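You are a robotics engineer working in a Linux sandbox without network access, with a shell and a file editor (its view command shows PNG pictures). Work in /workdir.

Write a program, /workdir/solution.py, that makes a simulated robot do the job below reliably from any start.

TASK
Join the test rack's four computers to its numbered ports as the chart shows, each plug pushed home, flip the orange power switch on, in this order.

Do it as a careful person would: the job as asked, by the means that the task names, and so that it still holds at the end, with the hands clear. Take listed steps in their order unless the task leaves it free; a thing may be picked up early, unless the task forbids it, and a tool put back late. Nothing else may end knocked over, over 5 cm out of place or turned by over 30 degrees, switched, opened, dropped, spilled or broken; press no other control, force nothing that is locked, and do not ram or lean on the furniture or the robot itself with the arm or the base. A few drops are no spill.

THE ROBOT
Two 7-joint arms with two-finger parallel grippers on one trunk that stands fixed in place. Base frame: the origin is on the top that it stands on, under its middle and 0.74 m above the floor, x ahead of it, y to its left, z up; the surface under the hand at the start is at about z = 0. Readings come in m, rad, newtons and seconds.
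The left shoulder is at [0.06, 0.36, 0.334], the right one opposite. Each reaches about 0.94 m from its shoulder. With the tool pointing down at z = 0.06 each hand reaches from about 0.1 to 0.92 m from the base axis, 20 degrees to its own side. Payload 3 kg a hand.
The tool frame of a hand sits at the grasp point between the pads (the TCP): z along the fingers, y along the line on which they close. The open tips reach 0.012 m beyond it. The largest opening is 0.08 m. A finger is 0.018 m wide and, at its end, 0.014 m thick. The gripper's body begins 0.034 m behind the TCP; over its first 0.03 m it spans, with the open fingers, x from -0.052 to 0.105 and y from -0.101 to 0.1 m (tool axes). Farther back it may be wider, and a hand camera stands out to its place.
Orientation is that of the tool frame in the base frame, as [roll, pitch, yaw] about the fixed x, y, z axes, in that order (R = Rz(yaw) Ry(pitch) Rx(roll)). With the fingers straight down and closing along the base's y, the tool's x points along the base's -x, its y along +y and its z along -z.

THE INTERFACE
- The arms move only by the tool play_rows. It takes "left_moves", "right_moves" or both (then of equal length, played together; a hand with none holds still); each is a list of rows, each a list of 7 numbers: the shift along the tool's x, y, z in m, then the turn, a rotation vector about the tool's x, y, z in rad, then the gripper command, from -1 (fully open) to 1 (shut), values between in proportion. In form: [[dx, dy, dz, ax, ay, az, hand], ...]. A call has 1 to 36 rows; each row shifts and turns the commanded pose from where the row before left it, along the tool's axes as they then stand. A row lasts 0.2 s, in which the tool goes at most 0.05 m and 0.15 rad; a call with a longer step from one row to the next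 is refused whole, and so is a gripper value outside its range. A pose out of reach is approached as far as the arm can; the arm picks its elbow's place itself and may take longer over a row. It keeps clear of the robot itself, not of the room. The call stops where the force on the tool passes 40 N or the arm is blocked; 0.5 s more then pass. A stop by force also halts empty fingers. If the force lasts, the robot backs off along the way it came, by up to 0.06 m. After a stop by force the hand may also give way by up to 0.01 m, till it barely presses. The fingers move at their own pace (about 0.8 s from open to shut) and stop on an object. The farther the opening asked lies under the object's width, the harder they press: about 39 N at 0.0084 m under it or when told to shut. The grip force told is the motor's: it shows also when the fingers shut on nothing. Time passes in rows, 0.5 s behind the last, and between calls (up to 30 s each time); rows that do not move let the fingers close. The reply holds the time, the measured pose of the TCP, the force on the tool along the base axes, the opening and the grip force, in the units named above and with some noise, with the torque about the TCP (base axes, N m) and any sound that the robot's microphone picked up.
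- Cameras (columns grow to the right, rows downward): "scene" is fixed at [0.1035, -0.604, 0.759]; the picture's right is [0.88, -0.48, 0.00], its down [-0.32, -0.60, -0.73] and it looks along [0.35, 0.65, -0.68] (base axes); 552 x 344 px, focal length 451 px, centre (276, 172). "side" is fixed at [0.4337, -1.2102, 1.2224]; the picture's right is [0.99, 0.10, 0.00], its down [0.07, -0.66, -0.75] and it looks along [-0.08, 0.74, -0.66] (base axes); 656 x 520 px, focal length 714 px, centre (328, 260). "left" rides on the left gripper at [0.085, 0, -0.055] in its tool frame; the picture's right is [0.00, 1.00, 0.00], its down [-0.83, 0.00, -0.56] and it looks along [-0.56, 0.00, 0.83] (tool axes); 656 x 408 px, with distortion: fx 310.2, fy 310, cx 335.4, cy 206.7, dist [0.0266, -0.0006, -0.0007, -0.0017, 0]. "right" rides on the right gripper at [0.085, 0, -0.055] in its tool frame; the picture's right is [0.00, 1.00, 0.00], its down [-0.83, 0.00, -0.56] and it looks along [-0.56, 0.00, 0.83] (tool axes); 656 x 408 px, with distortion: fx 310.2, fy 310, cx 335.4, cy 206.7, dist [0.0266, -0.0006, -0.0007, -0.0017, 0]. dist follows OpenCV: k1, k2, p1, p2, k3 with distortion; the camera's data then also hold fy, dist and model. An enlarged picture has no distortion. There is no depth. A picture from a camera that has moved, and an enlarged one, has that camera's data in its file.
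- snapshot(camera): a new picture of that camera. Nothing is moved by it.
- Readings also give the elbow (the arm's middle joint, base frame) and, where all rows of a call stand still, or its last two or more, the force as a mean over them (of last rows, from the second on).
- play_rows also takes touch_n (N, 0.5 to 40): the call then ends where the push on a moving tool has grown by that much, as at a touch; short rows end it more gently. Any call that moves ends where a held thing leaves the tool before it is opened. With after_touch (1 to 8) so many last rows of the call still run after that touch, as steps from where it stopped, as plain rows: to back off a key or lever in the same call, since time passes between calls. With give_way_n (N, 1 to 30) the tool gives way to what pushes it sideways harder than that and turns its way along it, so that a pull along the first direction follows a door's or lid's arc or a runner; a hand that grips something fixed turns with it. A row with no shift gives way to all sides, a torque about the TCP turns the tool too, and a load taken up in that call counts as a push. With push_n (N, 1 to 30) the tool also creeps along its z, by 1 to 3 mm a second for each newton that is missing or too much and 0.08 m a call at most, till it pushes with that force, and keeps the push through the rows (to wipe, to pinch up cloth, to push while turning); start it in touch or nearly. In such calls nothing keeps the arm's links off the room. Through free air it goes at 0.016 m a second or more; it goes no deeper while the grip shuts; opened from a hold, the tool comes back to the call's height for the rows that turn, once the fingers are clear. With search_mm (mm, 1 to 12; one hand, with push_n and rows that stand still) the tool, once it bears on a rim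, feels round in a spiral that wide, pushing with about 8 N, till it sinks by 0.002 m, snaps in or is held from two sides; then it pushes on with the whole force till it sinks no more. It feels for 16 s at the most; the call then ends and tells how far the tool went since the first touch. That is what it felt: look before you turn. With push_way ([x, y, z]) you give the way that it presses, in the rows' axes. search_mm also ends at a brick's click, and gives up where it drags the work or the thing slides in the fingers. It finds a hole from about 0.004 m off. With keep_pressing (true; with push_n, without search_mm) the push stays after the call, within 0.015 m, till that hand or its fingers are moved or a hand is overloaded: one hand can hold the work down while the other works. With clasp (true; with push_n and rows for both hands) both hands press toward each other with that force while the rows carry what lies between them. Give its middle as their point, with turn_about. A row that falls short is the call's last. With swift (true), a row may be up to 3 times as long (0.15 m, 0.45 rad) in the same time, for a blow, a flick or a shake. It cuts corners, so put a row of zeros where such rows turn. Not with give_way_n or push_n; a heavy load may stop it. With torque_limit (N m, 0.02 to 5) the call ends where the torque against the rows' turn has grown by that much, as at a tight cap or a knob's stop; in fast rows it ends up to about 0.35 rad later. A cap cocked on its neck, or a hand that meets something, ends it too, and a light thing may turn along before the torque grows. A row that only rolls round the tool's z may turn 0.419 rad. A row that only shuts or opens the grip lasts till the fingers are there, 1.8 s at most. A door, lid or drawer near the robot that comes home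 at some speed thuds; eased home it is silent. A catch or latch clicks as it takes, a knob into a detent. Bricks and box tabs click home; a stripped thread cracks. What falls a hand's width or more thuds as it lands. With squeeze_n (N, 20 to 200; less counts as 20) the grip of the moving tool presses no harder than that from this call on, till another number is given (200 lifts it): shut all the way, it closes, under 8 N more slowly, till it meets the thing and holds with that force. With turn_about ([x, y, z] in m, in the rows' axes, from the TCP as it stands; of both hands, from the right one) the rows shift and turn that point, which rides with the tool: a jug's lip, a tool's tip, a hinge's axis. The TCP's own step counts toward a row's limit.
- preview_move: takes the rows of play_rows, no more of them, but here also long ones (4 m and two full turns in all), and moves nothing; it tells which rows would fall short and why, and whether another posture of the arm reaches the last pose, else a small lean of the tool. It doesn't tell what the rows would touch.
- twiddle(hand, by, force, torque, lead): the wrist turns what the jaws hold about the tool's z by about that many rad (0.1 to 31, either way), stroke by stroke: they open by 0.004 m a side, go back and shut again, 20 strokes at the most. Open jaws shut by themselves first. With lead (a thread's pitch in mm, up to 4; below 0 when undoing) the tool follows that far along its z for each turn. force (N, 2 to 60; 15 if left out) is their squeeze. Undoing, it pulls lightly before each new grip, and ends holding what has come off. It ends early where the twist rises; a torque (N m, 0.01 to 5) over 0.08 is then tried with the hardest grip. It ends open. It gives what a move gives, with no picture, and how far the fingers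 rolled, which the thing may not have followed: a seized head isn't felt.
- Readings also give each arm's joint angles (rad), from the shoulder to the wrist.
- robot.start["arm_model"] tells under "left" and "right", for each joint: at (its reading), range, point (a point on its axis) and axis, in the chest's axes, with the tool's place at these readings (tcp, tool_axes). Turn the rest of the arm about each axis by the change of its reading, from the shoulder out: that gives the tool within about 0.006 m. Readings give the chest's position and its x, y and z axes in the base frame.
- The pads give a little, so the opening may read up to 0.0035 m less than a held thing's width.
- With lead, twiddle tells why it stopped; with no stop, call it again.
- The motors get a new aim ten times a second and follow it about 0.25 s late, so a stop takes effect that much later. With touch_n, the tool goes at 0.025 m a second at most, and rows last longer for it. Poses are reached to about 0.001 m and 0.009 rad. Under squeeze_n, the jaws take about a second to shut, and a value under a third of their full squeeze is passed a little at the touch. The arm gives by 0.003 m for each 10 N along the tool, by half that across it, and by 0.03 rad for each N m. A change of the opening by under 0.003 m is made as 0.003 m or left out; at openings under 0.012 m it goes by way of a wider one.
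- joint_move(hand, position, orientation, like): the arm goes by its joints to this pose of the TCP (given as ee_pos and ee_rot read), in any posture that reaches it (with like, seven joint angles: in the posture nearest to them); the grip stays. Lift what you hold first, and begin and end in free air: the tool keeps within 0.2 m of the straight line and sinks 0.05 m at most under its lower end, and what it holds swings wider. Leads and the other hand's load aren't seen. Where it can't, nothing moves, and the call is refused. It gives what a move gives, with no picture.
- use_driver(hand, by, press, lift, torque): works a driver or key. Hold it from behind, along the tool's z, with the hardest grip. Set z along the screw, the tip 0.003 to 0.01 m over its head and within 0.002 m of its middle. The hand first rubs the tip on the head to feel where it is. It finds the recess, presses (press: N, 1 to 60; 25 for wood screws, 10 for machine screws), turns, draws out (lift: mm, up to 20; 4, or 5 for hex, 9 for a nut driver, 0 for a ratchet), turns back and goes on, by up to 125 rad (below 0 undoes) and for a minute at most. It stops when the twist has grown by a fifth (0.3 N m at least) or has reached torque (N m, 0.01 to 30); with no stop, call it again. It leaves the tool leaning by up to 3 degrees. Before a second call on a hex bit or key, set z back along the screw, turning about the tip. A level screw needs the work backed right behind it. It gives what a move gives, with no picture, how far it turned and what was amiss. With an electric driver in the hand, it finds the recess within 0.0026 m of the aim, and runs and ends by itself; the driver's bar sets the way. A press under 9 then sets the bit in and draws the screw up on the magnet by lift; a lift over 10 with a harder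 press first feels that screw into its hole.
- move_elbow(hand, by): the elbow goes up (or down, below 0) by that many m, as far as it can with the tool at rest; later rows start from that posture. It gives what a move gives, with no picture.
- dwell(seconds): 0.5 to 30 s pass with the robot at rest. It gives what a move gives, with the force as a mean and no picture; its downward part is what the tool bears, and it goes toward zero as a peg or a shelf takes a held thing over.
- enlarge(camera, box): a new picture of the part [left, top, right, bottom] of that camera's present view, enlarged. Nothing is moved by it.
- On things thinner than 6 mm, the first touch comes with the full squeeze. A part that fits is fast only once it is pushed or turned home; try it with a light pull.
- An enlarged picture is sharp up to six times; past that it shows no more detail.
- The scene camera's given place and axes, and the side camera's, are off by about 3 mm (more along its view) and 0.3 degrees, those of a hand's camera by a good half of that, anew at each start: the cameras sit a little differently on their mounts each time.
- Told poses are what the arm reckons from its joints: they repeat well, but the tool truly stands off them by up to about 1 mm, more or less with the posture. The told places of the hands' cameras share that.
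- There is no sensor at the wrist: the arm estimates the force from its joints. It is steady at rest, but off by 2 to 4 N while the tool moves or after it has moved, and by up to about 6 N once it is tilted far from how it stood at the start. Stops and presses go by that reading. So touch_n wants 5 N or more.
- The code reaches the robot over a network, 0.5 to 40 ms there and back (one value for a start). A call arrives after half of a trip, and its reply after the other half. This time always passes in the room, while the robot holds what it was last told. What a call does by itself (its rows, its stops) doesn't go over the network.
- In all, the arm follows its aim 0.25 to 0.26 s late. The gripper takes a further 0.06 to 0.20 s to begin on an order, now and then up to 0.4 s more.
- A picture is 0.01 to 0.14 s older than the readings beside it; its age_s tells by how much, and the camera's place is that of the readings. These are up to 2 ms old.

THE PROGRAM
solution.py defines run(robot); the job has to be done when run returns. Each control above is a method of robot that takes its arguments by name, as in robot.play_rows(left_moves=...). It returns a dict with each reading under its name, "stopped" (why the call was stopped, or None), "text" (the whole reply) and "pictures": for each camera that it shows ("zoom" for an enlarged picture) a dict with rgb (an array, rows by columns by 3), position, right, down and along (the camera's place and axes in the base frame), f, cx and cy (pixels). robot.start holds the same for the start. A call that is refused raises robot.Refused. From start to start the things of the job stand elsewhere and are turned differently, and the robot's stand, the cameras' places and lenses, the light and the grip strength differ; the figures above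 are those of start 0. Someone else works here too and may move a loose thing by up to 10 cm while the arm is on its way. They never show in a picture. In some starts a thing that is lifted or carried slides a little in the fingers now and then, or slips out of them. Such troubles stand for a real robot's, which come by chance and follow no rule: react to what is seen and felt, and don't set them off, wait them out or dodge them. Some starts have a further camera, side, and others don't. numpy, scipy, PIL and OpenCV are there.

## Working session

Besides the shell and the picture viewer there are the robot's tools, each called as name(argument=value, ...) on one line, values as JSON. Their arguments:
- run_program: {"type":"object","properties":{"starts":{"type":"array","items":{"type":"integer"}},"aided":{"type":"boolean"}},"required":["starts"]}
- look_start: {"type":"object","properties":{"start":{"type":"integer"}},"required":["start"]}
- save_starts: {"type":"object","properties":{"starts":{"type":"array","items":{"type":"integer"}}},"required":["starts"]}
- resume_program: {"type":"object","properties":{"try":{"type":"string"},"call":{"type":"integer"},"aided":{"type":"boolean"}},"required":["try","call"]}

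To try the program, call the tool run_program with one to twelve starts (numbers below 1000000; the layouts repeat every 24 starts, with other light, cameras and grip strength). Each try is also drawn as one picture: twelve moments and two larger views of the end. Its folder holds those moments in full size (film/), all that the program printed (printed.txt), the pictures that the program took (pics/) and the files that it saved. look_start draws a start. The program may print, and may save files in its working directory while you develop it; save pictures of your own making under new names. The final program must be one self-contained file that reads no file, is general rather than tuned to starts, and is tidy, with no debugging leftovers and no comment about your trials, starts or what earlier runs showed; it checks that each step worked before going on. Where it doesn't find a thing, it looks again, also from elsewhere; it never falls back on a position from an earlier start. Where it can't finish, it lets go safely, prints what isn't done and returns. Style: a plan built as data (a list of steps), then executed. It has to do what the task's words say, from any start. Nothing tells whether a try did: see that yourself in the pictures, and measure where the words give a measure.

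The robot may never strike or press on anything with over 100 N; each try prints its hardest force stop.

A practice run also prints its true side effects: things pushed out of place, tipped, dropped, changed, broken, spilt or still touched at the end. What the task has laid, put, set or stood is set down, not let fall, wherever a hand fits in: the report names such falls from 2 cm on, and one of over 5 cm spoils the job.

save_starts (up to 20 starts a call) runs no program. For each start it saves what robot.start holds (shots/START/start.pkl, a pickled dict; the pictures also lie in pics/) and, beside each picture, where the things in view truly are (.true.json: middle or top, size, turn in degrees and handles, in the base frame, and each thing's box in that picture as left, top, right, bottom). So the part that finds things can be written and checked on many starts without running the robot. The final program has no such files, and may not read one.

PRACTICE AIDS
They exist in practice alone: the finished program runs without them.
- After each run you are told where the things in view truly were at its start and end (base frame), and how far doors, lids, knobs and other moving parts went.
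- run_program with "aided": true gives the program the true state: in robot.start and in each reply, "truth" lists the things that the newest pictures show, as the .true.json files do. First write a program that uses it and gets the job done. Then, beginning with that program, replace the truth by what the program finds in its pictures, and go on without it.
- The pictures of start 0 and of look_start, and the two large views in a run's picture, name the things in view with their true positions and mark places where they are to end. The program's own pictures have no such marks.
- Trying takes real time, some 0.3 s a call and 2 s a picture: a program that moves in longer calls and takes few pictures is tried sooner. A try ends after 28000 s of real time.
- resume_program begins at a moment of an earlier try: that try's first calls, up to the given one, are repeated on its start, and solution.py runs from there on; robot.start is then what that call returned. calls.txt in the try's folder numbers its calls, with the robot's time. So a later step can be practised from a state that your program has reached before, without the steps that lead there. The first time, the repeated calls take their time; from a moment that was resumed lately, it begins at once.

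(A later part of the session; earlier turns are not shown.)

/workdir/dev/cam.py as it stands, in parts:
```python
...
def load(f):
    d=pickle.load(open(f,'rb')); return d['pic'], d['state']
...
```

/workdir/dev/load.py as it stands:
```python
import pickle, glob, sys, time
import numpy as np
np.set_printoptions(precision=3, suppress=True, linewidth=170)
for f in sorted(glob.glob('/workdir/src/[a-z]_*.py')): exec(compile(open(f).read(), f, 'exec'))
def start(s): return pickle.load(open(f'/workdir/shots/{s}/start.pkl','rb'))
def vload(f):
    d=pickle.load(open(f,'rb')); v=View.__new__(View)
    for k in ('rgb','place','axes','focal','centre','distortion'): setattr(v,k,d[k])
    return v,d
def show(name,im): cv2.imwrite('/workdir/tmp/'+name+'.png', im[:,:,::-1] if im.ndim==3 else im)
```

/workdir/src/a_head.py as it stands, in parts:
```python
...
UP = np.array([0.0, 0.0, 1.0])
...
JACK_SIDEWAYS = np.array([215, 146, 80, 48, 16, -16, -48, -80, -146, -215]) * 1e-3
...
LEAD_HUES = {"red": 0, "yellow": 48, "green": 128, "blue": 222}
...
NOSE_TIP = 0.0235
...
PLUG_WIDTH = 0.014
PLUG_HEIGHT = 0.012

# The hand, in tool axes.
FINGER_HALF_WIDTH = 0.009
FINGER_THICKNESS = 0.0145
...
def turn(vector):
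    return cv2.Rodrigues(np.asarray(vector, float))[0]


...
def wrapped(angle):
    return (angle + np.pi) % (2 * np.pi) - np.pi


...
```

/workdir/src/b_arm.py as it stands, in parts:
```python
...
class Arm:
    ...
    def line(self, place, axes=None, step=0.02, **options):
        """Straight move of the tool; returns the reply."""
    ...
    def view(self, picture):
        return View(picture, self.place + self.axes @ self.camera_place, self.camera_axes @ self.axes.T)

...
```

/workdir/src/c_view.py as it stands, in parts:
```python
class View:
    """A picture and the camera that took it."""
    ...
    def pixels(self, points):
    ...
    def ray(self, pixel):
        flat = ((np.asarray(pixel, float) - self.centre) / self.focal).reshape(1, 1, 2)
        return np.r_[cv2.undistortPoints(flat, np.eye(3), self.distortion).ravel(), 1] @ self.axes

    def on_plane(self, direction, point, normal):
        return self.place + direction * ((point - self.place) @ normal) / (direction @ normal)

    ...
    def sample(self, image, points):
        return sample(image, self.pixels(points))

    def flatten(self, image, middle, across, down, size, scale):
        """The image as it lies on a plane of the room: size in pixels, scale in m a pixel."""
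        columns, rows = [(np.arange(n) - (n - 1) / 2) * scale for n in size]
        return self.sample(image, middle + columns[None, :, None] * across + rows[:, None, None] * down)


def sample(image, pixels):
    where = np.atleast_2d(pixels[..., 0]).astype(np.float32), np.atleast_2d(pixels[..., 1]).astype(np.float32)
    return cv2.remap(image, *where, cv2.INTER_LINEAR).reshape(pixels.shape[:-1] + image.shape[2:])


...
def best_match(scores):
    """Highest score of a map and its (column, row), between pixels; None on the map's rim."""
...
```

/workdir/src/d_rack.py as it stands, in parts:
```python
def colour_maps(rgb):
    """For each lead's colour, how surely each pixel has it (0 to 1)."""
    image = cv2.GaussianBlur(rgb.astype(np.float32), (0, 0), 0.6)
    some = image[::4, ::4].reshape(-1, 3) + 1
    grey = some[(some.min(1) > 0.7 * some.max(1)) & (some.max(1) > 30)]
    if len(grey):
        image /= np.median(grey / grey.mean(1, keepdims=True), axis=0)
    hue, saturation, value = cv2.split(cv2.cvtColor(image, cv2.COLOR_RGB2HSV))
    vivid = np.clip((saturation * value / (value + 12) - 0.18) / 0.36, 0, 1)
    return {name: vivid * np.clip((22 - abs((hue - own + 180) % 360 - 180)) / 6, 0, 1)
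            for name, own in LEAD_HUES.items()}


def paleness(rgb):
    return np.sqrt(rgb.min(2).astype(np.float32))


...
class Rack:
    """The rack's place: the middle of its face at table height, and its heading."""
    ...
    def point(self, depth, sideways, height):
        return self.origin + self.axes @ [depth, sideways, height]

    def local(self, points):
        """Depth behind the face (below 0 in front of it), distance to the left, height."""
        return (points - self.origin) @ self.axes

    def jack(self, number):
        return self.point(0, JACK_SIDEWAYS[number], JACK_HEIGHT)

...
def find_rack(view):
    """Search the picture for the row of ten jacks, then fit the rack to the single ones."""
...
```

View /workdir/tmp/a.png

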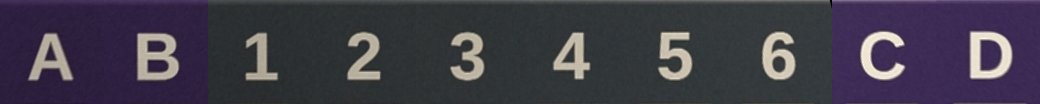

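```bash
cd /workdir; sed -i '/read_chart.columns/d' src/d_rack.py; cat > src/e_plug.py <<'E'
def plug_points():
    """Points (ahead, left, up) on a plug's coloured part, and ones just off it."""
    ring = np.array([[1, 0], [0.9, 0.9], [0, 1], [-0.9, 0.9], [-1, 0], [-0.9, -0.9], [0, -1], [0.9, -0.9]])
    sections = [(9.3, 6.4, 5.5), (7, 6.5, 5.5), (3, 6.5, 5.5), (-2, 6.5, 5.5), (-7, 6.5, 5.5), (-10.5, 6.4, 5.4),
                (-14, 4.5, 4), (-17, 2.9, 2.9), (-20, 2.5, 2.5), (-23, 2, 2)]
    on = [[ahead, *(point * (wide, high))] for ahead, wide, high in sections for point in ring]
    off = [[ahead, left, 4] for ahead in (14.5, 16.5, 19, 22) for left in (-5, -2, 2, 5)]
    off += [[ahead, side * left, 0] for ahead, left in ((5, 14), (-5, 14), (-19, 9), (-23, 8)) for side in (1, -1)]
    return np.array(on) * 1e-3, np.array(off) * 1e-3


ON_PLUG, OFF_PLUG = plug_points()


@dataclass
class Plug:
    colour: str
    place: np.ndarray
    heading: float
    score: float = 0.0

    def points(self, ahead, left=0.0):
        ahead, left = np.broadcast_arrays(ahead, left)
        return self.place + np.stack([ahead, left, 0 * ahead], -1) @ turn([0, 0, self.heading]).T


class Sight:
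    """What a picture tells about the leads."""

    def __init__(self, view):
        self.view, self.colours = view, colour_maps(view.rgb)
        self.any_lead = np.maximum.reduce(list(self.colours.values()))

    def likeness(self, colour, places, axes):
        """How well a plug of that colour fits the picture at each pose; other leads may cross it."""
        own = self.colours[colour]
        on, off = [self.view.pixels(places[:, None] + points @ np.swapaxes(axes, -1, -2))
                   for points in (ON_PLUG, OFF_PLUG)]
        return (0.4 * sample(own, on) + 0.6 * sample(self.any_lead, on)).mean(1) - 0.6 * sample(own, off).mean(1)

    def fit(self, plug, reach, swing):
        """The best fitting level pose within reach (m) and swing (rad) of a plug's."""
        for headings in (2 * int(swing / 0.17) + 5, 5, 5, 5):
            steps = np.linspace(-reach, reach, 2 * int(reach / 0.005) + 5)
            grid = np.stack(np.meshgrid(steps, steps, np.linspace(-swing, swing, headings)), -1).reshape(-1, 3)
            places = plug.place + grid * [1, 1, 0]
            axes = Rotation.from_rotvec(np.outer(plug.heading + grid[:, 2], UP)).as_matrix()
            scores = self.likeness(plug.colour, places, axes)
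            best = scores.argmax()
            plug = Plug(plug.colour, places[best], wrapped(plug.heading + grid[best, 2]), scores[best])
            reach, swing = steps[1] - steps[0], 2 * swing / (headings - 1)
        return plug

    def plugs(self, rack, seated):
        """The loose plugs on the table in front of the rack; seated maps jacks to colours."""
        scale, size = 0.001, (900, 380)
        middle = rack.point(-scale * size[1] / 2, 0, PLUG_HEIGHT / 2)
        table = [self.view.flatten(image, middle, -rack.left, -rack.inward, size, scale)
                 for image in (self.any_lead, *self.colours.values())]
        thickness = cv2.distanceTransform((table[0] > 0.4).astype(np.uint8), cv2.DIST_L2, 5) * scale
        found = []
        for colour, own in zip(self.colours, table[1:]):
            weight = cv2.GaussianBlur(own, (0, 0), 4) * (thickness > 0.0035)
            taken = [rack.jack(jack) - 0.018 * rack.inward for jack in seated if seated[jack] == colour]
            taken = [self.view.on_plane(place - self.view.place, middle, UP) for place in taken]
            fits = []
            while len(fits) < 6 and weight.max() > 0.45:
                column, row = cv2.minMaxLoc(weight)[3]
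                cv2.circle(weight, (column, row), 16, 0, -1)
                place = middle - scale * ((column - size[0] / 2) * rack.left + (row - size[1] / 2) * rack.inward)
                if all(np.linalg.norm(place - other) > 0.017 for other in taken):
                    fits.append(self.fit(Plug(colour, place, 0.0), 0.009, np.pi))
            kept = []
            for plug in sorted(fits, key=lambda plug: -plug.score):
                if plug.score > 0.62 and all(np.linalg.norm(plug.place - other.place) > 0.0125 for other in kept):
                    kept.append(plug)
            found += kept[:2 - len(taken)]
        return found


def spot_contacts(view, near):
    """Middle of the eight gold contacts on a held plug and the way along their row, or None."""
    red, green, blue = cv2.split(cv2.GaussianBlur(view.rgb.astype(np.float32), (0, 0), 0.8))
    gold = ((red + green) / 2 - blue) / (red + green + blue + 20)
    pitch = CONTACT_PITCH * view.focal[0] / ((near - view.place) @ view.axes[2])
    half = np.array([9, 16]) * pitch
    (left, top), (right, bottom) = np.maximum(0, view.pixels(near) + [-half, half]).astype(int)
    gold, best = gold[top:bottom, left:right], (0.0,)
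    columns, rows = np.meshgrid(*[np.arange(-int(reach * pitch), int(reach * pitch) + 1) for reach in (5, 1.8)])
    if np.any(np.less(gold.shape, np.add(columns.shape, 3))):
        return None

    def match(spacing, slope, length):
        across, down = columns / spacing, rows - slope * columns
        pattern = ((1 + np.cos(2 * np.pi * (across + 0.5))) * (abs(across) < 4)
                   * np.clip(length * pitch / 2 - abs(down) + 0.5, 0, 1))
        return best_match(cv2.matchTemplate(gold, pattern.astype(np.float32), cv2.TM_CCOEFF_NORMED))

    for spacing in pitch * np.linspace(0.88, 1.12, 9):
        for slope in (-0.12, 0, 0.12):
            best = max(best, (match(spacing, slope, 2.2)[0], spacing, slope, 2.2))
    shape = minimize(lambda values: -match(*values)[0], best[1:], method="Nelder-Mead",
                     options=dict(initial_simplex=best[1:] + np.diag([0.02 * pitch, 0.05, 0.4, 0])[:, :3],
                                  xatol=0.005, fatol=1e-4)).x
    score, where = match(*shape)
    spot_contacts.info = score, shape / [pitch, 1, 1]
    if score < 0.6:
        return None
    middle = where + [left + columns.max(), top + rows.max()]
    first, last = [view.ray(middle + side * shape[0] * np.array([1, shape[1]])) for side in (-0.5, 0.5)]
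    distance = CONTACT_PITCH / np.linalg.norm(last - first)
    return view.place + distance * view.ray(middle), (last - first) * distance / CONTACT_PITCH


def held_plug(view, colour, near, axes):
    """Nose tip and axes (ahead, left, up) of a held plug, from where they should be; or None."""
    seen = spot_contacts(view, near + axes @ (CONTACTS - [NOSE_TIP, 0, 0]))
    if seen is None:
        return None
    contacts, row = seen
    pitches, poses = np.linspace(-0.6, 0.6, 61), []
    for pitch in pitches:
        ahead, _, up = (axes @ turn([0, pitch, 0])).T
        left = view.on_plane(contacts + 0.003 * row - view.place, contacts, ahead) - contacts
        left *= np.sign(left @ axes[:, 1]) / np.linalg.norm(left)
        poses.append(np.stack([ahead, left, np.cross(ahead, left)], 1))
    poses = np.array(poses)
    scores = Sight(view).likeness(colour, contacts - poses @ CONTACTS, poses)
    held_plug.scores = scores
    pose = poses[cv2.GaussianBlur(scores, (0, 0), 1.5).argmax()]
    return contacts + pose @ ([NOSE_TIP, 0, 0] - CONTACTS), pose


E
python - <<'E'
s=open('/workdir/src/a_head.py').read()
s=s.replace("PLUG_HEIGHT = 0.012\n","PLUG_HEIGHT = 0.012\nCONTACTS = np.array([0.0197, 0, 0.004])\nCONTACT_PITCH = 0.00102\n")
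open('/workdir/src/a_head.py','w').write(s)
E
cat > dev/t_plug.py <<'E'
exec(open('/workdir/dev/load.py').read())
for run in sorted(glob.glob('runs/013_start*')):
    rack=find_rack(vload(f'{run}/v003_rack.pkl')[0])
    for f in sorted(glob.glob(run+'/v*_over.pkl')+glob.glob(run+'/v*_hover.pkl'))[:6]:
        v,d=vload(f); T=[t for t in d['truth'] if 'plug' in t['name']]
        seated={int(abs(rack.local(np.array(t['centre']))[1]-JACK_SIDEWAYS).argmin()):t['name'].split()[0] for t in T if t['centre'][2]>0.04}
        t0=time.time(); P=Sight(v).plugs(rack,seated); out=[]
        for p in P:
            c=[t for t in T if t['name'].startswith(p.colour)]
            if not c: out.append(f'{p.colour[0]}?? {p.score:.2f}'); continue
            t=min(c,key=lambda t:np.linalg.norm(p.place-t['centre'])); h=np.radians(t['yaw']+90); e=(p.place-t['centre'])@turn([0,0,h])*1e3
            out.append(f"{p.colour[0]}({e[0]:.1f},{e[1]:.1f},{np.degrees(wrapped(p.heading-h)):.0f}|{p.score:.2f})")
        print(f[9:-4],len(P),'/',len(T)-len(seated),*out,'%.1fs'%(time.time()-t0))
E
python dev/t_plug.py; python - <<'E'
exec(open('/workdir/dev/load.py').read())
for f in sorted(glob.glob('runs/013_start*/v*_nose.pkl')):
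    v,d=vload(f); tcp=d['tcp']; t=time.time()
    r=spot_contacts(v,tcp+[0.0237,0,-0.007]); print(f[9:],tcp*1e3,None if r is None else ((r[0]-tcp)*1e3,r[1]),spot_contacts.info,'%.1f'%(time.time()-t))
E
grep -h "^\[(\[" runs/013_start18/printed.txt
```

```text
start18/v007_over 8 / 8 r(0.5,1.1,-0|0.95) r(0.4,0.5,1|0.94) y(0.7,0.7,0|0.99) y(-0.6,1.1,-1|0.96) g(-1.9,0.3,2|0.73) g(-1.0,-0.1,1|0.72) b(-2.0,-0.4,0|0.89) b(-2.5,-0.5,-1|0.87) 0.3s
start18/v008_hover 6 / 8 r(0.4,-1.5,-1|0.80) r(-18.7,2.3,162|0.77) y(0.0,-1.2,1|0.85) y(-1.2,-0.4,1|0.85) g(-0.3,0.8,1|0.92) g(0.2,1.2,3|0.89) 0.3s
start18/v014_over 7 / 7 r(-0.3,1.0,1|0.95) r(-0.8,0.1,1|0.95) y(0.0,0.7,1|0.99) y(-0.7,1.3,1|0.97) g(-1.0,-0.1,0|0.65) b(-1.1,-0.4,0|0.88) b(-1.6,-0.5,0|0.87) 0.3s
start18/v015_hover 6 / 7 r(-18.2,3.7,157|0.84) r(-0.2,0.1,-2|0.71) y(-6.2,7.6,133|0.74) g(-0.5,0.1,-1|0.92) b(-0.4,0.6,0|0.99) b(0.2,0.6,0|0.99) 0.3s
start18/v021_over 6 / 6 r(-1.0,0.6,-0|0.94) r(-1.2,0.2,1|0.94) y(-0.8,-0.1,0|0.98) y(-1.5,0.4,0|0.96) b(-1.4,0.1,-1|0.89) b(-1.2,0.5,0|0.88) 0.2s
start18/v022_over 6 / 6 r(-0.7,0.5,-0|0.95) r(-1.4,0.0,1|0.94) y(-0.6,-0.2,1|0.97) y(-1.2,0.3,0|0.95) b(-1.8,0.3,-1|0.88) b(-1.5,0.7,0|0.88) 0.2s
start2/v007_over 6 / 8 r(-0.9,-0.0,-1|0.95) r(-1.4,0.7,-0|0.93) y(-2.1,1.3,1|0.98) y(-2.3,0.8,1|0.97) b(-0.3,-1.0,-1|0.95) b(-0.0,-0.8,0|0.93) 0.3s
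start2/v008_hover 8 / 8 r(-14.7,-7.1,-150|0.81) r(-17.5,-6.7,-152|0.78) y(-3.2,-1.4,1|0.79) y(-22.7,-4.6,-160|0.73) g(0.9,-0.2,-1|0.92) g(0.1,0.5,1|0.90) b(1.6,0.6,-1|0.98) b(1.9,0.6,-1|0.96) 0.3s
start2/v014_over 6 / 7 r(-0.6,0.8,-0|0.95) r(-0.6,-0.1,-1|0.94) y(-1.8,1.5,1|0.97) y(-1.5,0.7,1|0.97) b(-0.2,-0.8,-1|0.95) b(-0.8,-0.4,0|0.92) 0.3s
start2/v015_hover 6 / 7 r(-16.5,-6.5,-152|0.76) y(-3.0,-0.7,0|0.80) y(-2.9,-1.8,1|0.78) g(0.1,-0.5,0|0.92) b(1.3,0.3,-2|0.97) b(1.5,0.4,-2|0.96) 0.3s
start2/v021_over 6 / 6 r(-1.1,-0.9,-0|0.96) r(-0.9,-0.3,-0|0.96) y(-2.5,0.4,1|0.97) y(-2.3,-0.5,0|0.97) b(0.7,-0.4,-1|0.97) b(-12.0,-2.3,-162|0.81) 0.3s
start2/v022_over 6 / 6 r(-1.5,-0.4,-0|0.96) r(-2.3,0.2,-0|0.95) y(-2.7,1.0,1|0.97) y(-2.7,0.1,0|0.97) b(0.7,-0.8,0|0.97) b(1.5,-0.7,-1|0.81) 0.3s
start8/v007_over 8 / 8 r(-2.5,-0.6,0|0.93) r(-2.8,-0.3,0|0.92) y(-2.9,0.2,1|0.95) y(-2.2,-0.1,1|0.94) g(0.3,0.6,1|0.67) g(0.3,0.1,0|0.63) b(0.1,-0.5,-0|0.97) b(-0.1,-0.4,-2|0.96) 0.3s
start8/v008_hover 8 / 8 r(-3.0,-0.3,-1|0.80) r(-21.8,2.3,164|0.74) y(-3.6,0.6,-1|0.84) y(-4.1,0.3,0|0.84) g(1.1,0.0,0|0.93) g(1.0,0.9,1|0.91) b(1.0,-1.3,-2|0.99) b(1.2,-0.3,-0|0.98) 0.3s
start8/v014_over 7 / 7 r(-1.7,-0.6,0|0.92) r(-2.5,-0.3,0|0.92) y(-2.5,0.2,1|0.96) y(-1.8,-0.1,0|0.94) g(-0.1,0.7,1|0.62) b(-0.2,-0.4,-0|0.97) b(-0.3,0.1,-0|0.97) 0.3s
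start8/v015_hover 5 / 7 y(-18.0,3.5,156|0.83) y(-3.6,0.7,-2|0.81) g(1.5,0.4,-1|0.93) b(0.9,-1.0,-4|0.93) b(1.1,-1.4,-3|0.88) 0.3s
start8/v021_over 6 / 6 r(-0.4,-0.1,0|0.92) r(-0.7,-0.1,0|0.89) y(-0.6,0.5,0|0.95) y(0.1,0.5,1|0.95) b(-1.4,0.1,-0|0.96) b(-1.7,0.5,-0|0.96) 0.3s
start8/v022_over 6 / 6 r(-0.4,-0.4,0|0.91) r(-1.1,-0.0,2|0.90) y(-0.2,0.1,1|0.95) y(-0.9,0.4,1|0.95) b(-1.2,0.5,-0|0.96) b(-1.6,0.9,-0|0.95) 0.3s
start9/v007_over 8 / 8 r(0.0,1.1,-0|0.96) r(-0.1,1.1,-0|0.96) y(-1.3,1.4,-0|0.98) y(-0.7,1.2,-0|0.98) g(-1.0,-0.4,-1|0.68) g(-1.5,-0.4,-1|0.67) b(-2.9,0.3,-1|0.88) b(-2.4,0.3,-1|0.86) 0.3s
start9/v008_hover 6 / 8 r(-1.4,0.4,1|0.85) r(-13.9,-2.6,-154|0.84) y(-2.7,0.5,-0|0.86) y(-2.7,0.7,-0|0.86) g(0.8,-0.3,0|0.92) g(0.6,0.0,2|0.90) 0.3s
start9/v014_over 6 / 7 r(-0.4,0.6,-0|0.97) r(-0.2,0.7,-0|0.96) y(-1.6,1.0,1|0.98) y(-1.6,0.6,-2|0.97) b(-2.5,0.1,-1|0.87) b(-2.1,0.1,-1|0.86) 0.3s
start9/v015_hover 7 / 7 r(0.1,0.6,-0|0.82) r(-19.6,-2.5,-161|0.65) y(-1.5,1.7,-3|0.84) y(-19.5,3.7,162|0.80) g(0.3,0.0,0|0.92) b(-1.3,0.3,0|0.97) b(0.5,0.2,1|0.89) 0.3s
start9/v021_over 6 / 6 r(-0.7,-0.6,-0|0.97) r(-0.6,-0.5,-1|0.97) y(-1.9,-0.2,1|0.98) y(-1.6,-0.0,1|0.97) b(-0.7,0.7,-1|0.86) b(-0.5,0.4,0|0.85) 0.3s
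start9/v022_hover 6 / 6 r(-0.5,-0.9,-1|0.96) r(0.2,-0.8,-0|0.96) y(-0.4,-0.8,-0|0.99) y(-0.3,-0.3,1|0.98) b(-170.0,62.9,178|0.76) b(1.6,1.3,-1|0.76) 0.4s
start18/v011_nose.pkl [353.  -49.8  57.6] (array([22.098,  0.365, -5.794]), array([-0.005,  1.   ,  0.001])) (0.8675292730331421, array([1.017, 0.001, 2.252])) 0.1
start18/v018_nose.pkl [352.8 181.7  59.9] (array([21.682,  0.076, -8.111]), array([0.072, 0.996, 0.054])) (0.9460978507995605, array([0.999, 0.092, 2.257])) 0.1
start2/v011_nose.pkl [ 353.  -149.6   57.5] (array([22.295,  0.316, -5.139]), array([-0.009,  1.   , -0.001])) (0.8232101202011108, array([1.02 , 0.001, 2.195])) 0.1
start2/v018_nose.pkl [352.6  81.   59.6] (array([21.921,  0.471, -6.668]), array([0.043, 0.998, 0.039])) (0.9455686807632446, array([1.009, 0.068, 2.204])) 0.1
start8/v011_nose.pkl [352.9 -99.7  57.8] (array([23.224,  0.254, -4.681]), array([0.001, 1.   , 0.002])) (0.8513720035552979, array([ 1.019, -0.001,  2.154])) 0.1
start8/v018_nose.pkl [353.  132.   59.4] (array([23.664,  0.159, -5.998]), array([0.044, 0.998, 0.036])) (0.9519892334938049, array([1.006, 0.056, 2.246])) 0.1
start9/v011_nose.pkl [ 352.8 -199.2   57.2] (array([21.432,  0.11 , -5.457]), array([0.002, 1.   , 0.001])) (0.8576568961143494, array([ 1.024, -0.002,  2.237])) 0.1
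start9/v018_nose.pkl [352.8  31.9  59.5] (array([23.004,  0.066, -6.473]), array([0.024, 1.   , 0.019])) (0.9645651578903198, array([1.007, 0.026, 2.249])) 0.1
start9/v025_nose.pkl [353.2 230.8  59.6] (array([23.247, -0.412, -7.978]), array([ 0.005,  1.   , -0.003])) (0.8431394696235657, array([0.995, 0.   , 2.231])) 0.1
start9/v032_nose.pkl [352.9 -32.7  57.8] (array([21.732, -0.156, -5.339]), array([-0.017,  1.   , -0.017])) (0.9682352542877197, array([ 1.023, -0.025,  2.257])) 0.1
[([0.357, -0.049, 0.048], -89.0, 90)]
[([0.404, -0.051, 0.048], -90.0, 89), ([0.185, 0.05, 0.006], 3.0, 90)]
[([0.404, -0.051, 0.048], -90.0, 89), ([0.355, 0.183, 0.048], -89.0, 90)]
[([0.404, 0.181, 0.048], -90.0, 89), ([0.404, -0.051, 0.048], -90.0, 89)]
```

```bash
cd /workdir; python - <<'E'
exec(open('/workdir/dev/load.py').read())
ims=[]
for f in ['runs/013_start2/v007_over.pkl','runs/013_start8/v007_over.pkl']:
    v,d=vload(f); S=Sight(v); a=np.stack([np.maximum(S.colours['red'],S.colours['yellow']),np.maximum(S.colours['green'],S.colours['yellow']),S.colours['blue']],-1)
    ims.append(np.hstack([v.rgb,(a*255).astype(np.uint8)]))
    for t in d['truth']:
        if 'plug' in t['name']:
            c=v.sample(v.rgb,np.array([t['centre']])); print(t['name'],c,cv2.cvtColor(c[None].astype(np.float32),cv2.COLOR_RGB2HSV))
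show('a',np.vstack(ims))
E
```

```text
red plug [[204  62  58]] [[[  1.644   0.716 204.   ]]]
red plug [[195  68  61]] [[[  3.134   0.687 195.   ]]]
yellow plug [[177 159  44]] [[[ 51.88    0.751 177.   ]]]
yellow plug [[135 119  28]] [[[ 51.028   0.793 135.   ]]]
green plug [[ 83 164  96]] [[[129.63    0.494 164.   ]]]
green plug [[ 81 163  91]] [[[127.317   0.503 163.   ]]]
blue plug [[ 36  63 131]] [[[222.947   0.725 131.   ]]]
blue plug [[ 37  69 141]] [[[221.538   0.738 141.   ]]]
red plug [[164  57  52]] [[[  2.679   0.683 164.   ]]]
red plug [[154  52  49]] [[[  1.714   0.682 154.   ]]]
yellow plug [[163 142  39]] [[[ 49.839   0.761 163.   ]]]
yellow plug [[111  97  20]] [[[ 50.769   0.82  111.   ]]]
green plug [[ 92 165  99]] [[[125.753   0.442 165.   ]]]
green plug [[ 92 158  96]] [[[123.636   0.418 158.   ]]]
blue plug [[ 30  53 107]] [[[222.078   0.72  107.   ]]]
blue plug [[20 39 84]] [[[222.188   0.762  84.   ]]]
```

View /workdir/tmp/a.png

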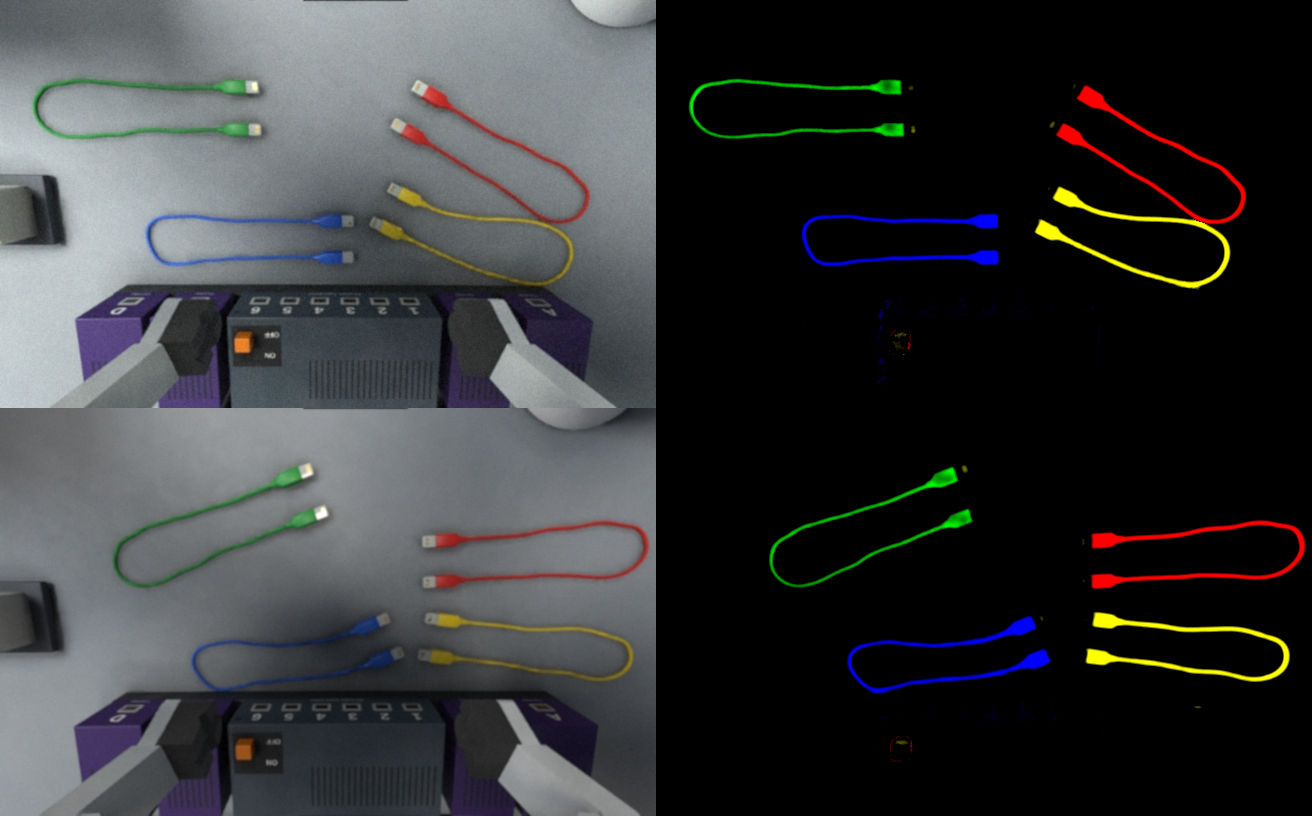

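```bash
cd /workdir; python - <<'E'
s=open('/workdir/src/d_rack.py').read()
old=s[s.index("    vivid = np.clip((saturation"):s.index("def paleness")]
new='''    maps = {}
    for name, own in LEAD_HUES.items():
        vivid = saturation * value / (value + 12) * np.clip((22 - abs((hue - own + 180) % 360 - 180)) / 6, 0, 1)
        full = np.maximum(cv2.dilate(vivid, np.ones((7, 7), np.uint8)), 0.45)
        maps[name] = np.clip((vivid / full - 0.33) / 0.45, 0, 1)
    return maps


'''
open('/workdir/src/d_rack.py','w').write(s.replace(old,new))
s=open('/workdir/src/e_plug.py').read()
s=s.replace("for ahead, wide, high in sections for point in ring]","for ahead, wide, high in sections for point in ring\n          if ahead < 0 or point[1] >= 0]")
open('/workdir/src/e_plug.py','w').write(s)
E
python dev/t_plug.py | cut -c1-230;  python - <<'E'
exec(open('/workdir/dev/load.py').read())
for f in sorted(glob.glob('runs/013_start*/v*_held.pkl')):
    v,d=vload(f); tcp=d['tcp']; z,_=vload(glob.glob(f[:-12]+'%03d'%(int(f[-12:-9])+1)+'*')[0])
    c,row=spot_contacts(z,tcp+[0.0237,0,-0.007]); col='red' if d['side']=='left' else 'green'
    P=np.linspace(-0.6,0.6,61); poses=np.array([turn([0,p,0]) for p in P])
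    sc=Sight(v).likeness(col,c-poses@CONTACTS,poses); k=cv2.GaussianBlur(sc,(0,0),1.5).argmax()
    print(f[9:],c*1e3,'%.2f'%P[k],sc[10:51:4].round(2), [(t['centre'],t['tilt']) for t in d['truth'] if 'plug' in t['name'] and 0.04<t['centre'][2] and t['centre'][0]<0.39])
E
```

```text
start18/v007_over 8 / 8 r(1.7,1.2,-0|0.97) r(1.5,0.2,-0|0.96) y(1.0,0.6,0|0.96) y(-0.3,1.0,-1|0.91) g(-1.4,-0.0,1|0.93) g(-0.5,-0.4,-1|0.91) b(-1.6,-0.4,-1|0.96) b(-0.4,-0.2,0|0.95) 0.3s
start18/v008_hover 6 / 8 r(1.5,-0.7,-2|0.89) r(0.7,-1.6,-4|0.86) y(1.2,-0.4,0|0.91) y(1.7,-1.3,0|0.90) g(-0.3,0.8,-1|0.98) g(-0.0,0.7,1|0.97) 0.2s
start18/v014_over 7 / 7 r(1.2,0.9,1|0.97) r(0.3,0.2,1|0.96) y(0.7,0.4,0|0.96) y(0.1,0.9,-1|0.91) g(-0.4,-0.2,0|0.91) b(-0.2,-0.3,0|0.96) b(-0.7,-0.5,0|0.95) 0.2s
start18/v015_hover 6 / 7 r(-18.2,3.5,157|0.81) r(0.4,-0.5,-3|0.75) y(9.3,-2.6,-24|0.78) g(-0.8,0.2,-1|0.98) b(0.3,0.9,1|0.99) b(-0.4,0.6,0|0.99) 0.3s
start18/v021_over 6 / 6 r(0.2,0.6,-0|0.97) r(-0.1,-0.1,-0|0.96) y(-0.0,-0.1,0|0.94) y(-0.8,0.2,-1|0.89) b(-0.1,0.7,0|0.97) b(-0.6,0.3,0|0.96) 0.2s
start18/v022_over 6 / 6 r(0.8,0.4,-0|0.97) r(-0.1,-0.1,1|0.96) y(-0.2,-0.3,0|0.92) y(-0.5,0.4,0|0.88) b(-0.1,0.7,0|0.97) b(-0.9,0.5,0|0.95) 0.2s
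start2/v007_over 8 / 8 r(-0.4,0.4,-0|0.94) r(-0.2,1.0,-0|0.94) y(-1.1,1.0,0|0.97) y(-1.5,0.7,1|0.95) g(-1.3,-1.5,0|0.90) g(-0.5,-1.9,-1|0.90) b(-0.3,-0.8,0|0.98) b(-0.7,-1.0,-1|0.97) 0.3s
start2/v008_hover 8 / 8 r(-1.7,-2.0,3|0.84) r(0.4,-2.6,7|0.82) y(-3.2,-1.4,1|0.87) y(-24.3,-4.6,-161|0.72) g(0.6,-0.2,-1|0.97) g(-0.0,0.4,1|0.96) b(1.5,0.6,-1|0.98) b(1.9,1.0,0|0.97) 0.3s
start2/v014_over 7 / 7 r(0.3,0.8,-0|0.94) r(0.1,0.2,-0|0.93) y(-0.4,1.0,0|0.96) y(-0.7,0.7,1|0.94) g(-1.1,-1.6,0|0.91) b(-0.6,-0.8,-1|0.97) b(-0.6,-0.4,0|0.97) 0.3s
start2/v015_hover 7 / 7 r(-1.1,-1.8,3|0.82) r(-18.5,-6.3,-154|0.72) y(-3.3,-0.9,0|0.86) y(-3.2,-2.0,0|0.85) g(-0.0,-0.6,0|0.97) b(1.1,0.6,-1|0.97) b(1.5,0.4,-2|0.96) 0.3s
start2/v021_over 6 / 6 r(-0.6,-0.6,-0|0.96) r(-0.9,-0.1,-0|0.96) y(-0.9,-0.5,0|0.95) y(-1.2,0.2,0|0.95) b(0.5,-0.0,0|0.98) b(-0.8,-0.4,-1|0.86) 0.2s
start2/v022_over 6 / 6 r(-0.6,0.3,-0|0.96) r(-0.8,0.0,1|0.96) y(-1.6,0.9,0|0.95) y(-1.6,0.3,1|0.95) b(0.7,-0.8,0|0.98) b(-0.4,-0.8,-1|0.85) 0.2s
start8/v007_over 8 / 8 r(-0.7,-0.7,-1|0.95) r(-1.5,-0.4,0|0.93) y(-1.3,-0.0,0|0.94) y(-1.0,-0.3,0|0.94) g(0.3,0.3,0|0.91) g(0.7,-0.1,0|0.91) b(0.3,-0.2,-0|0.99) b(-0.3,0.1,-0|0.98) 0.3s
start8/v008_hover 8 / 8 r(-2.2,-0.4,-1|0.89) r(-22.2,2.7,164|0.73) y(-1.9,0.2,-2|0.90) y(-0.9,0.2,-5|0.89) g(0.9,-0.1,-1|0.98) g(0.7,0.7,1|0.96) b(1.2,-1.0,-0|0.99) b(1.3,0.1,1|0.98) 0.3s
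start8/v014_over 7 / 7 r(-0.3,-0.7,-1|0.94) r(-0.7,-0.4,0|0.94) y(-1.3,-0.0,0|0.94) y(-0.7,-0.3,0|0.94) g(0.7,0.4,0|0.92) b(-0.1,-0.0,1|0.99) b(-0.3,0.3,1|0.98) 0.3s
start8/v015_hover 5 / 7 y(-3.1,0.3,-2|0.86) y(-2.5,0.2,-4|0.84) g(1.3,0.4,0|0.97) b(1.2,-0.3,-0|0.94) b(0.6,0.1,3|0.90) 0.3s
start8/v021_over 6 / 6 r(0.9,-0.1,0|0.95) r(0.7,-0.1,0|0.93) y(0.9,0.3,-1|0.94) y(1.3,0.3,0|0.94) b(-1.2,0.5,-0|0.98) b(-1.9,1.0,1|0.97) 0.3s
start8/v022_over 6 / 6 r(0.9,-0.5,-1|0.95) r(0.3,-0.1,2|0.93) y(1.3,-0.1,0|0.94) y(0.9,0.3,0|0.94) b(-1.2,0.5,-0|0.97) b(-1.7,1.3,1|0.97) 0.3s
start9/v007_over 8 / 8 r(0.9,1.0,-0|0.96) r(0.3,1.3,-0|0.96) y(-0.2,1.0,-2|0.94) y(-0.3,1.1,-2|0.94) g(-0.5,-0.6,-1|0.94) g(-1.0,-0.5,-1|0.94) b(-1.2,0.2,-1|0.96) b(-1.3,0.7,0|0.95) 0.3s
start9/v008_hover 6 / 8 r(0.8,0.8,2|0.91) r(1.5,0.2,4|0.91) y(-2.7,0.7,-0|0.92) y(-2.3,0.3,-0|0.90) g(0.6,-0.2,-1|0.98) g(0.2,-0.1,0|0.97) 0.2s
start9/v014_over 7 / 7 r(0.5,0.6,-0|0.97) r(-0.1,0.8,-0|0.96) y(-0.3,0.7,-0|0.94) y(-0.1,0.8,-0|0.93) g(0.2,0.2,1|0.94) b(-0.4,0.2,0|0.96) b(-0.7,0.4,-1|0.95) 0.3s
start9/v015_hover 7 / 7 r(0.1,0.6,-0|0.92) r(0.3,1.2,1|0.66) y(-0.1,1.4,-4|0.89) y(-19.5,4.2,162|0.74) g(0.5,0.0,0|0.98) b(-0.8,0.4,0|0.98) b(1.9,1.2,8|0.91) 0.3s
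start9/v021_over 6 / 6 r(0.1,-0.6,-0|0.97) r(-0.2,-0.2,-0|0.96) y(-1.1,-0.3,-0|0.94) y(-0.6,-0.5,-0|0.93) b(1.1,0.6,1|0.95) b(1.0,0.6,-1|0.94) 0.3s
start9/v022_hover 6 / 6 r(0.7,-0.8,-0|0.98) r(0.3,-0.8,-0|0.97) y(0.1,-1.0,-0|0.97) y(0.2,-0.5,-0|0.94) b(2.7,1.4,-1|0.87) b(3.1,0.9,-2|0.85) 0.3s
start18/v010_held.pkl [375.098 -49.435  51.806] 0.04 [0.65 0.65 0.67 0.74 0.81 0.9  0.88 0.81 0.74 0.67 0.6 ] [([0.357, -0.049, 0.048], 90)]
start18/v017_held.pkl [374.482 181.776  51.789] 0.00 [0.56 0.58 0.64 0.72 0.84 0.89 0.86 0.78 0.69 0.63 0.62] [([0.355, 0.183, 0.048], 90)]
start2/v010_held.pkl [ 375.295 -149.284   52.361] 0.02 [0.64 0.63 0.7  0.74 0.82 0.91 0.87 0.8  0.73 0.65 0.56] [([0.357, -0.149, 0.048], 90)]
start2/v017_held.pkl [374.521  81.471  52.932] 0.02 [0.6  0.6  0.65 0.73 0.82 0.88 0.84 0.79 0.74 0.69 0.6 ] [([0.356, 0.082, 0.048], 90)]
start8/v010_held.pkl [376.124 -99.446  53.119] 0.00 [0.62 0.64 0.7  0.77 0.87 0.91 0.88 0.78 0.68 0.63 0.57] [([0.357, -0.1, 0.048], 90)]
start8/v017_held.pkl [376.664 132.159  53.402] 0.00 [0.67 0.69 0.74 0.83 0.89 0.93 0.89 0.82 0.73 0.67 0.61] [([0.358, 0.131, 0.048], 90)]
start9/v010_held.pkl [ 374.232 -199.09    51.743] 0.04 [0.62 0.64 0.7  0.78 0.89 0.96 0.95 0.89 0.78 0.69 0.62] [([0.355, -0.199, 0.047], 90)]
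start9/v017_held.pkl [375.804  31.966  53.027] 0.00 [0.64 0.68 0.73 0.81 0.89 0.95 0.92 0.86 0.74 0.67 0.62] [([0.357, 0.032, 0.049], 90)]
start9/v024_held.pkl [376.447 230.388  51.622] 0.06 [0.61 0.61 0.66 0.71 0.81 0.93 0.95 0.89 0.8  0.71 0.65] [([0.358, 0.231, 0.048], 89)]
start9/v031_held.pkl [374.632 -32.856  52.461] 0.04 [0.63 0.65 0.72 0.78 0.92 0.98 0.98 0.92 0.84 0.77 0.71] [([0.356, -0.033, 0.049], 90)]
```

```bash
cd /workdir; python - <<'E'
exec(open('/workdir/dev/load.py').read())
ims=[]
for s,side in ((6,'right'),(14,'right'),(16,'right'),(9,'right')):
    d=start(s); p=d['pictures']['scene']; v=View(p,np.array(p['position']),np.array([p['right'],p['down'],p['along']]))
    tcp=np.array(d[side+'_ee_pos']); R=Rotation.from_euler('xyz',d[side+'_ee_rot']).as_matrix()
    c=v.pixels(tcp+R@[0.01,0,-0.05]); k=3.2; M=np.array([[k,0,330-k*c[0]],[0,k,260-k*c[1]]])
    im=cv2.warpAffine(p['rgb'],M,(660,520),flags=cv2.INTER_CUBIC)
    def poly(P,col):
        q=v.pixels(tcp+np.array(P)@R.T)@M[:,:2].T+M[:,2]; cv2.polylines(im,[q.astype(np.int32)],True,col,1)
    poly([[-.018,-.101,-.036],[-.018,.101,-.036],[.018,.101,-.036],[.018,-.101,-.036]],(255,0,0))
    poly([[-.052,-.035,-.047],[-.052,.035,-.047],[-.02,.035,-.047],[-.02,-.035,-.047]],(0,255,0))
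    poly([[.105,-.022,-.064],[.105,.022,-.064],[.07,.022,-.044],[.07,-.022,-.044]],(0,0,255))
    ims.append(im)
show('a',np.vstack([np.hstack(ims[:2]),np.hstack(ims[2:])]))
E
```

```text
(no output)
```

View /workdir/tmp/a.png

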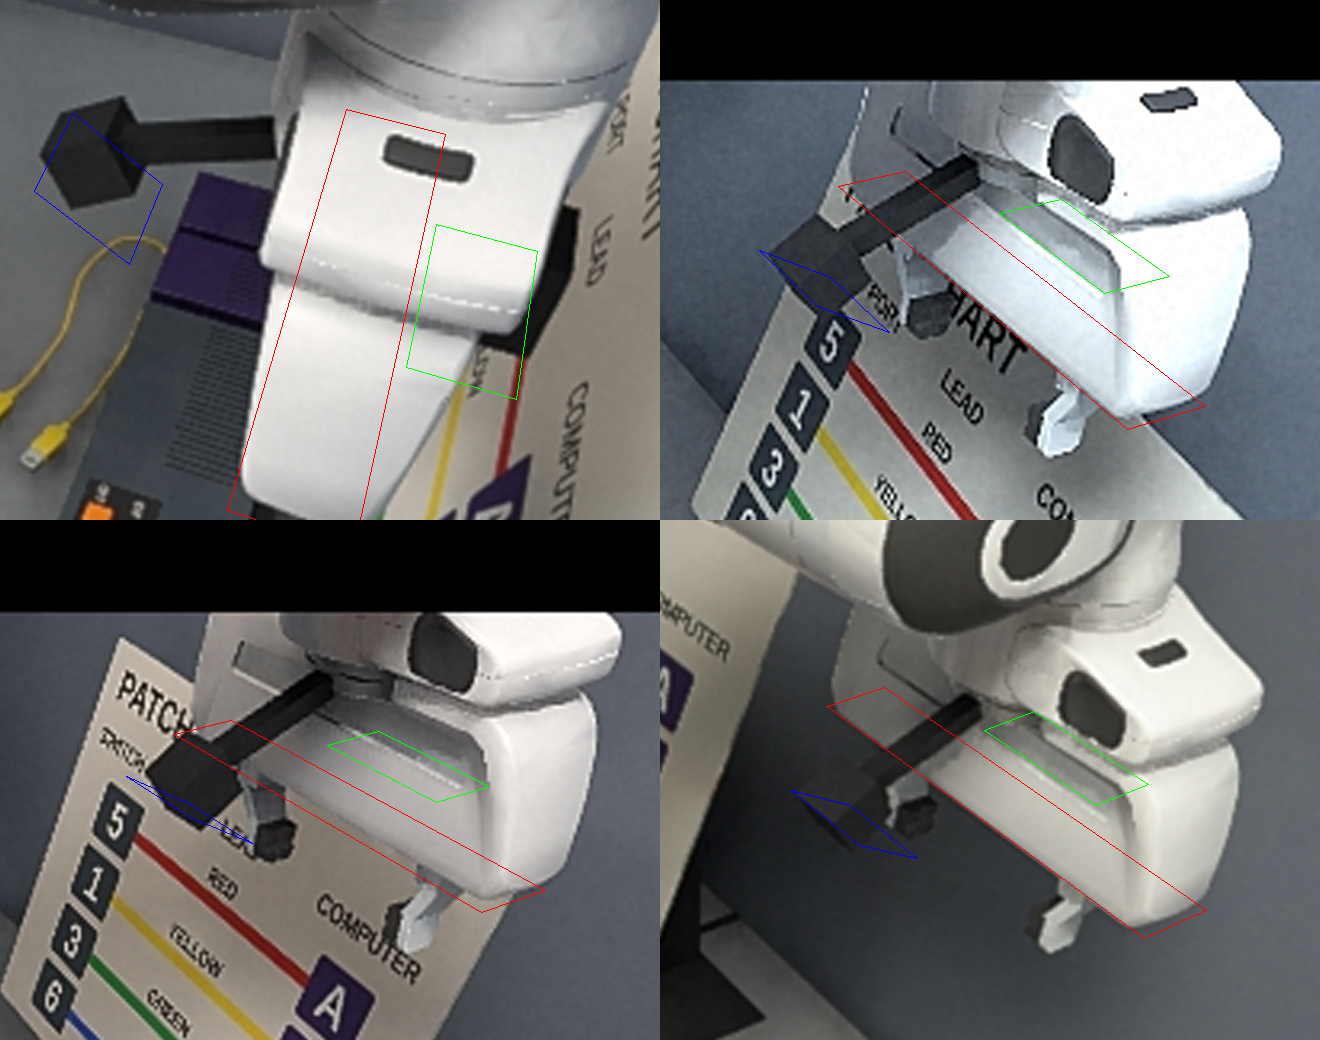

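```bash
cd /workdir; cat > dev/layouts.py <<'E'
exec(open('/workdir/dev/load.py').read())
LAY=pickle.load(open('/workdir/tmp/L.pkl','rb'))
def layout(s):
    T=LAY[s]; sw=[t for t in T if 'switch' in t[0]]
    sw=sw[0][1]; rack=Rack(np.array([sw[0]-0.021,sw[1]+0.0865,0]),0.0)
    return rack,[Plug(t[0].split()[0],np.array(t[1]),wrapped(np.radians(float(t[2])+90)),1) for t in T if 'plug' in t[0]]
COL={'red':(220,40,40),'yellow':(200,170,0),'green':(30,160,50),'blue':(40,80,220)}
def draw(rack,P,title='',k=850):
    im=np.full((int(0.30*k),int(0.6*k),3),235,np.uint8)
    px=lambda p:np.round(np.stack([(0.3-(p[...,1]-rack.origin[1]))*k,(0.43-p[...,0])*k],-1)).astype(np.int32)
    cv2.line(im,px(rack.point(0,.25,0)),px(rack.point(0,-.25,0)),(0,0,0),2); cv2.line(im,px(rack.point(-.108,.3,0)),px(rack.point(-.108,-.3,0)),(180,180,180),1)
    for j in range(10): cv2.circle(im,px(rack.jack(j)),3,(90,0,120),-1)
    for y in (.36,-.36): cv2.circle(im,px(np.array([.06,y,0])),int(.33*k),(150,200,200),1)
    for p in P:
        cv2.fillPoly(im,[px(p.points([-.0175,-.01,.0105,.0105,-.01,-.0175],[.003,.007,.007,-.007,-.007,-.003]))],COL[p.colour])
        cv2.polylines(im,[px(p.points([.0105,.0235,.0235,.0105],[.006,.006,-.006,-.006]))],True,(90,90,90))
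        cv2.polylines(im,[px(p.points([-.0175,-.1]))],False,COL[p.colour],2)
    cv2.putText(im,title,(4,im.shape[0]-8),0,0.5,(0,0,0),1); im[-1]=0; im[:,-1]=0
    return im
if __name__=='__main__':
    ims=[draw(*layout(s),f'{s} yc={layout(s)[0].origin[1]:.3f} n={len(layout(s)[1])}',640) for s in range(24)]
    show('a',np.vstack([np.hstack(ims[i*4:i*4+4]) for i in range(6)]))
E
python dev/layouts.py
```

```text
(no output)
```

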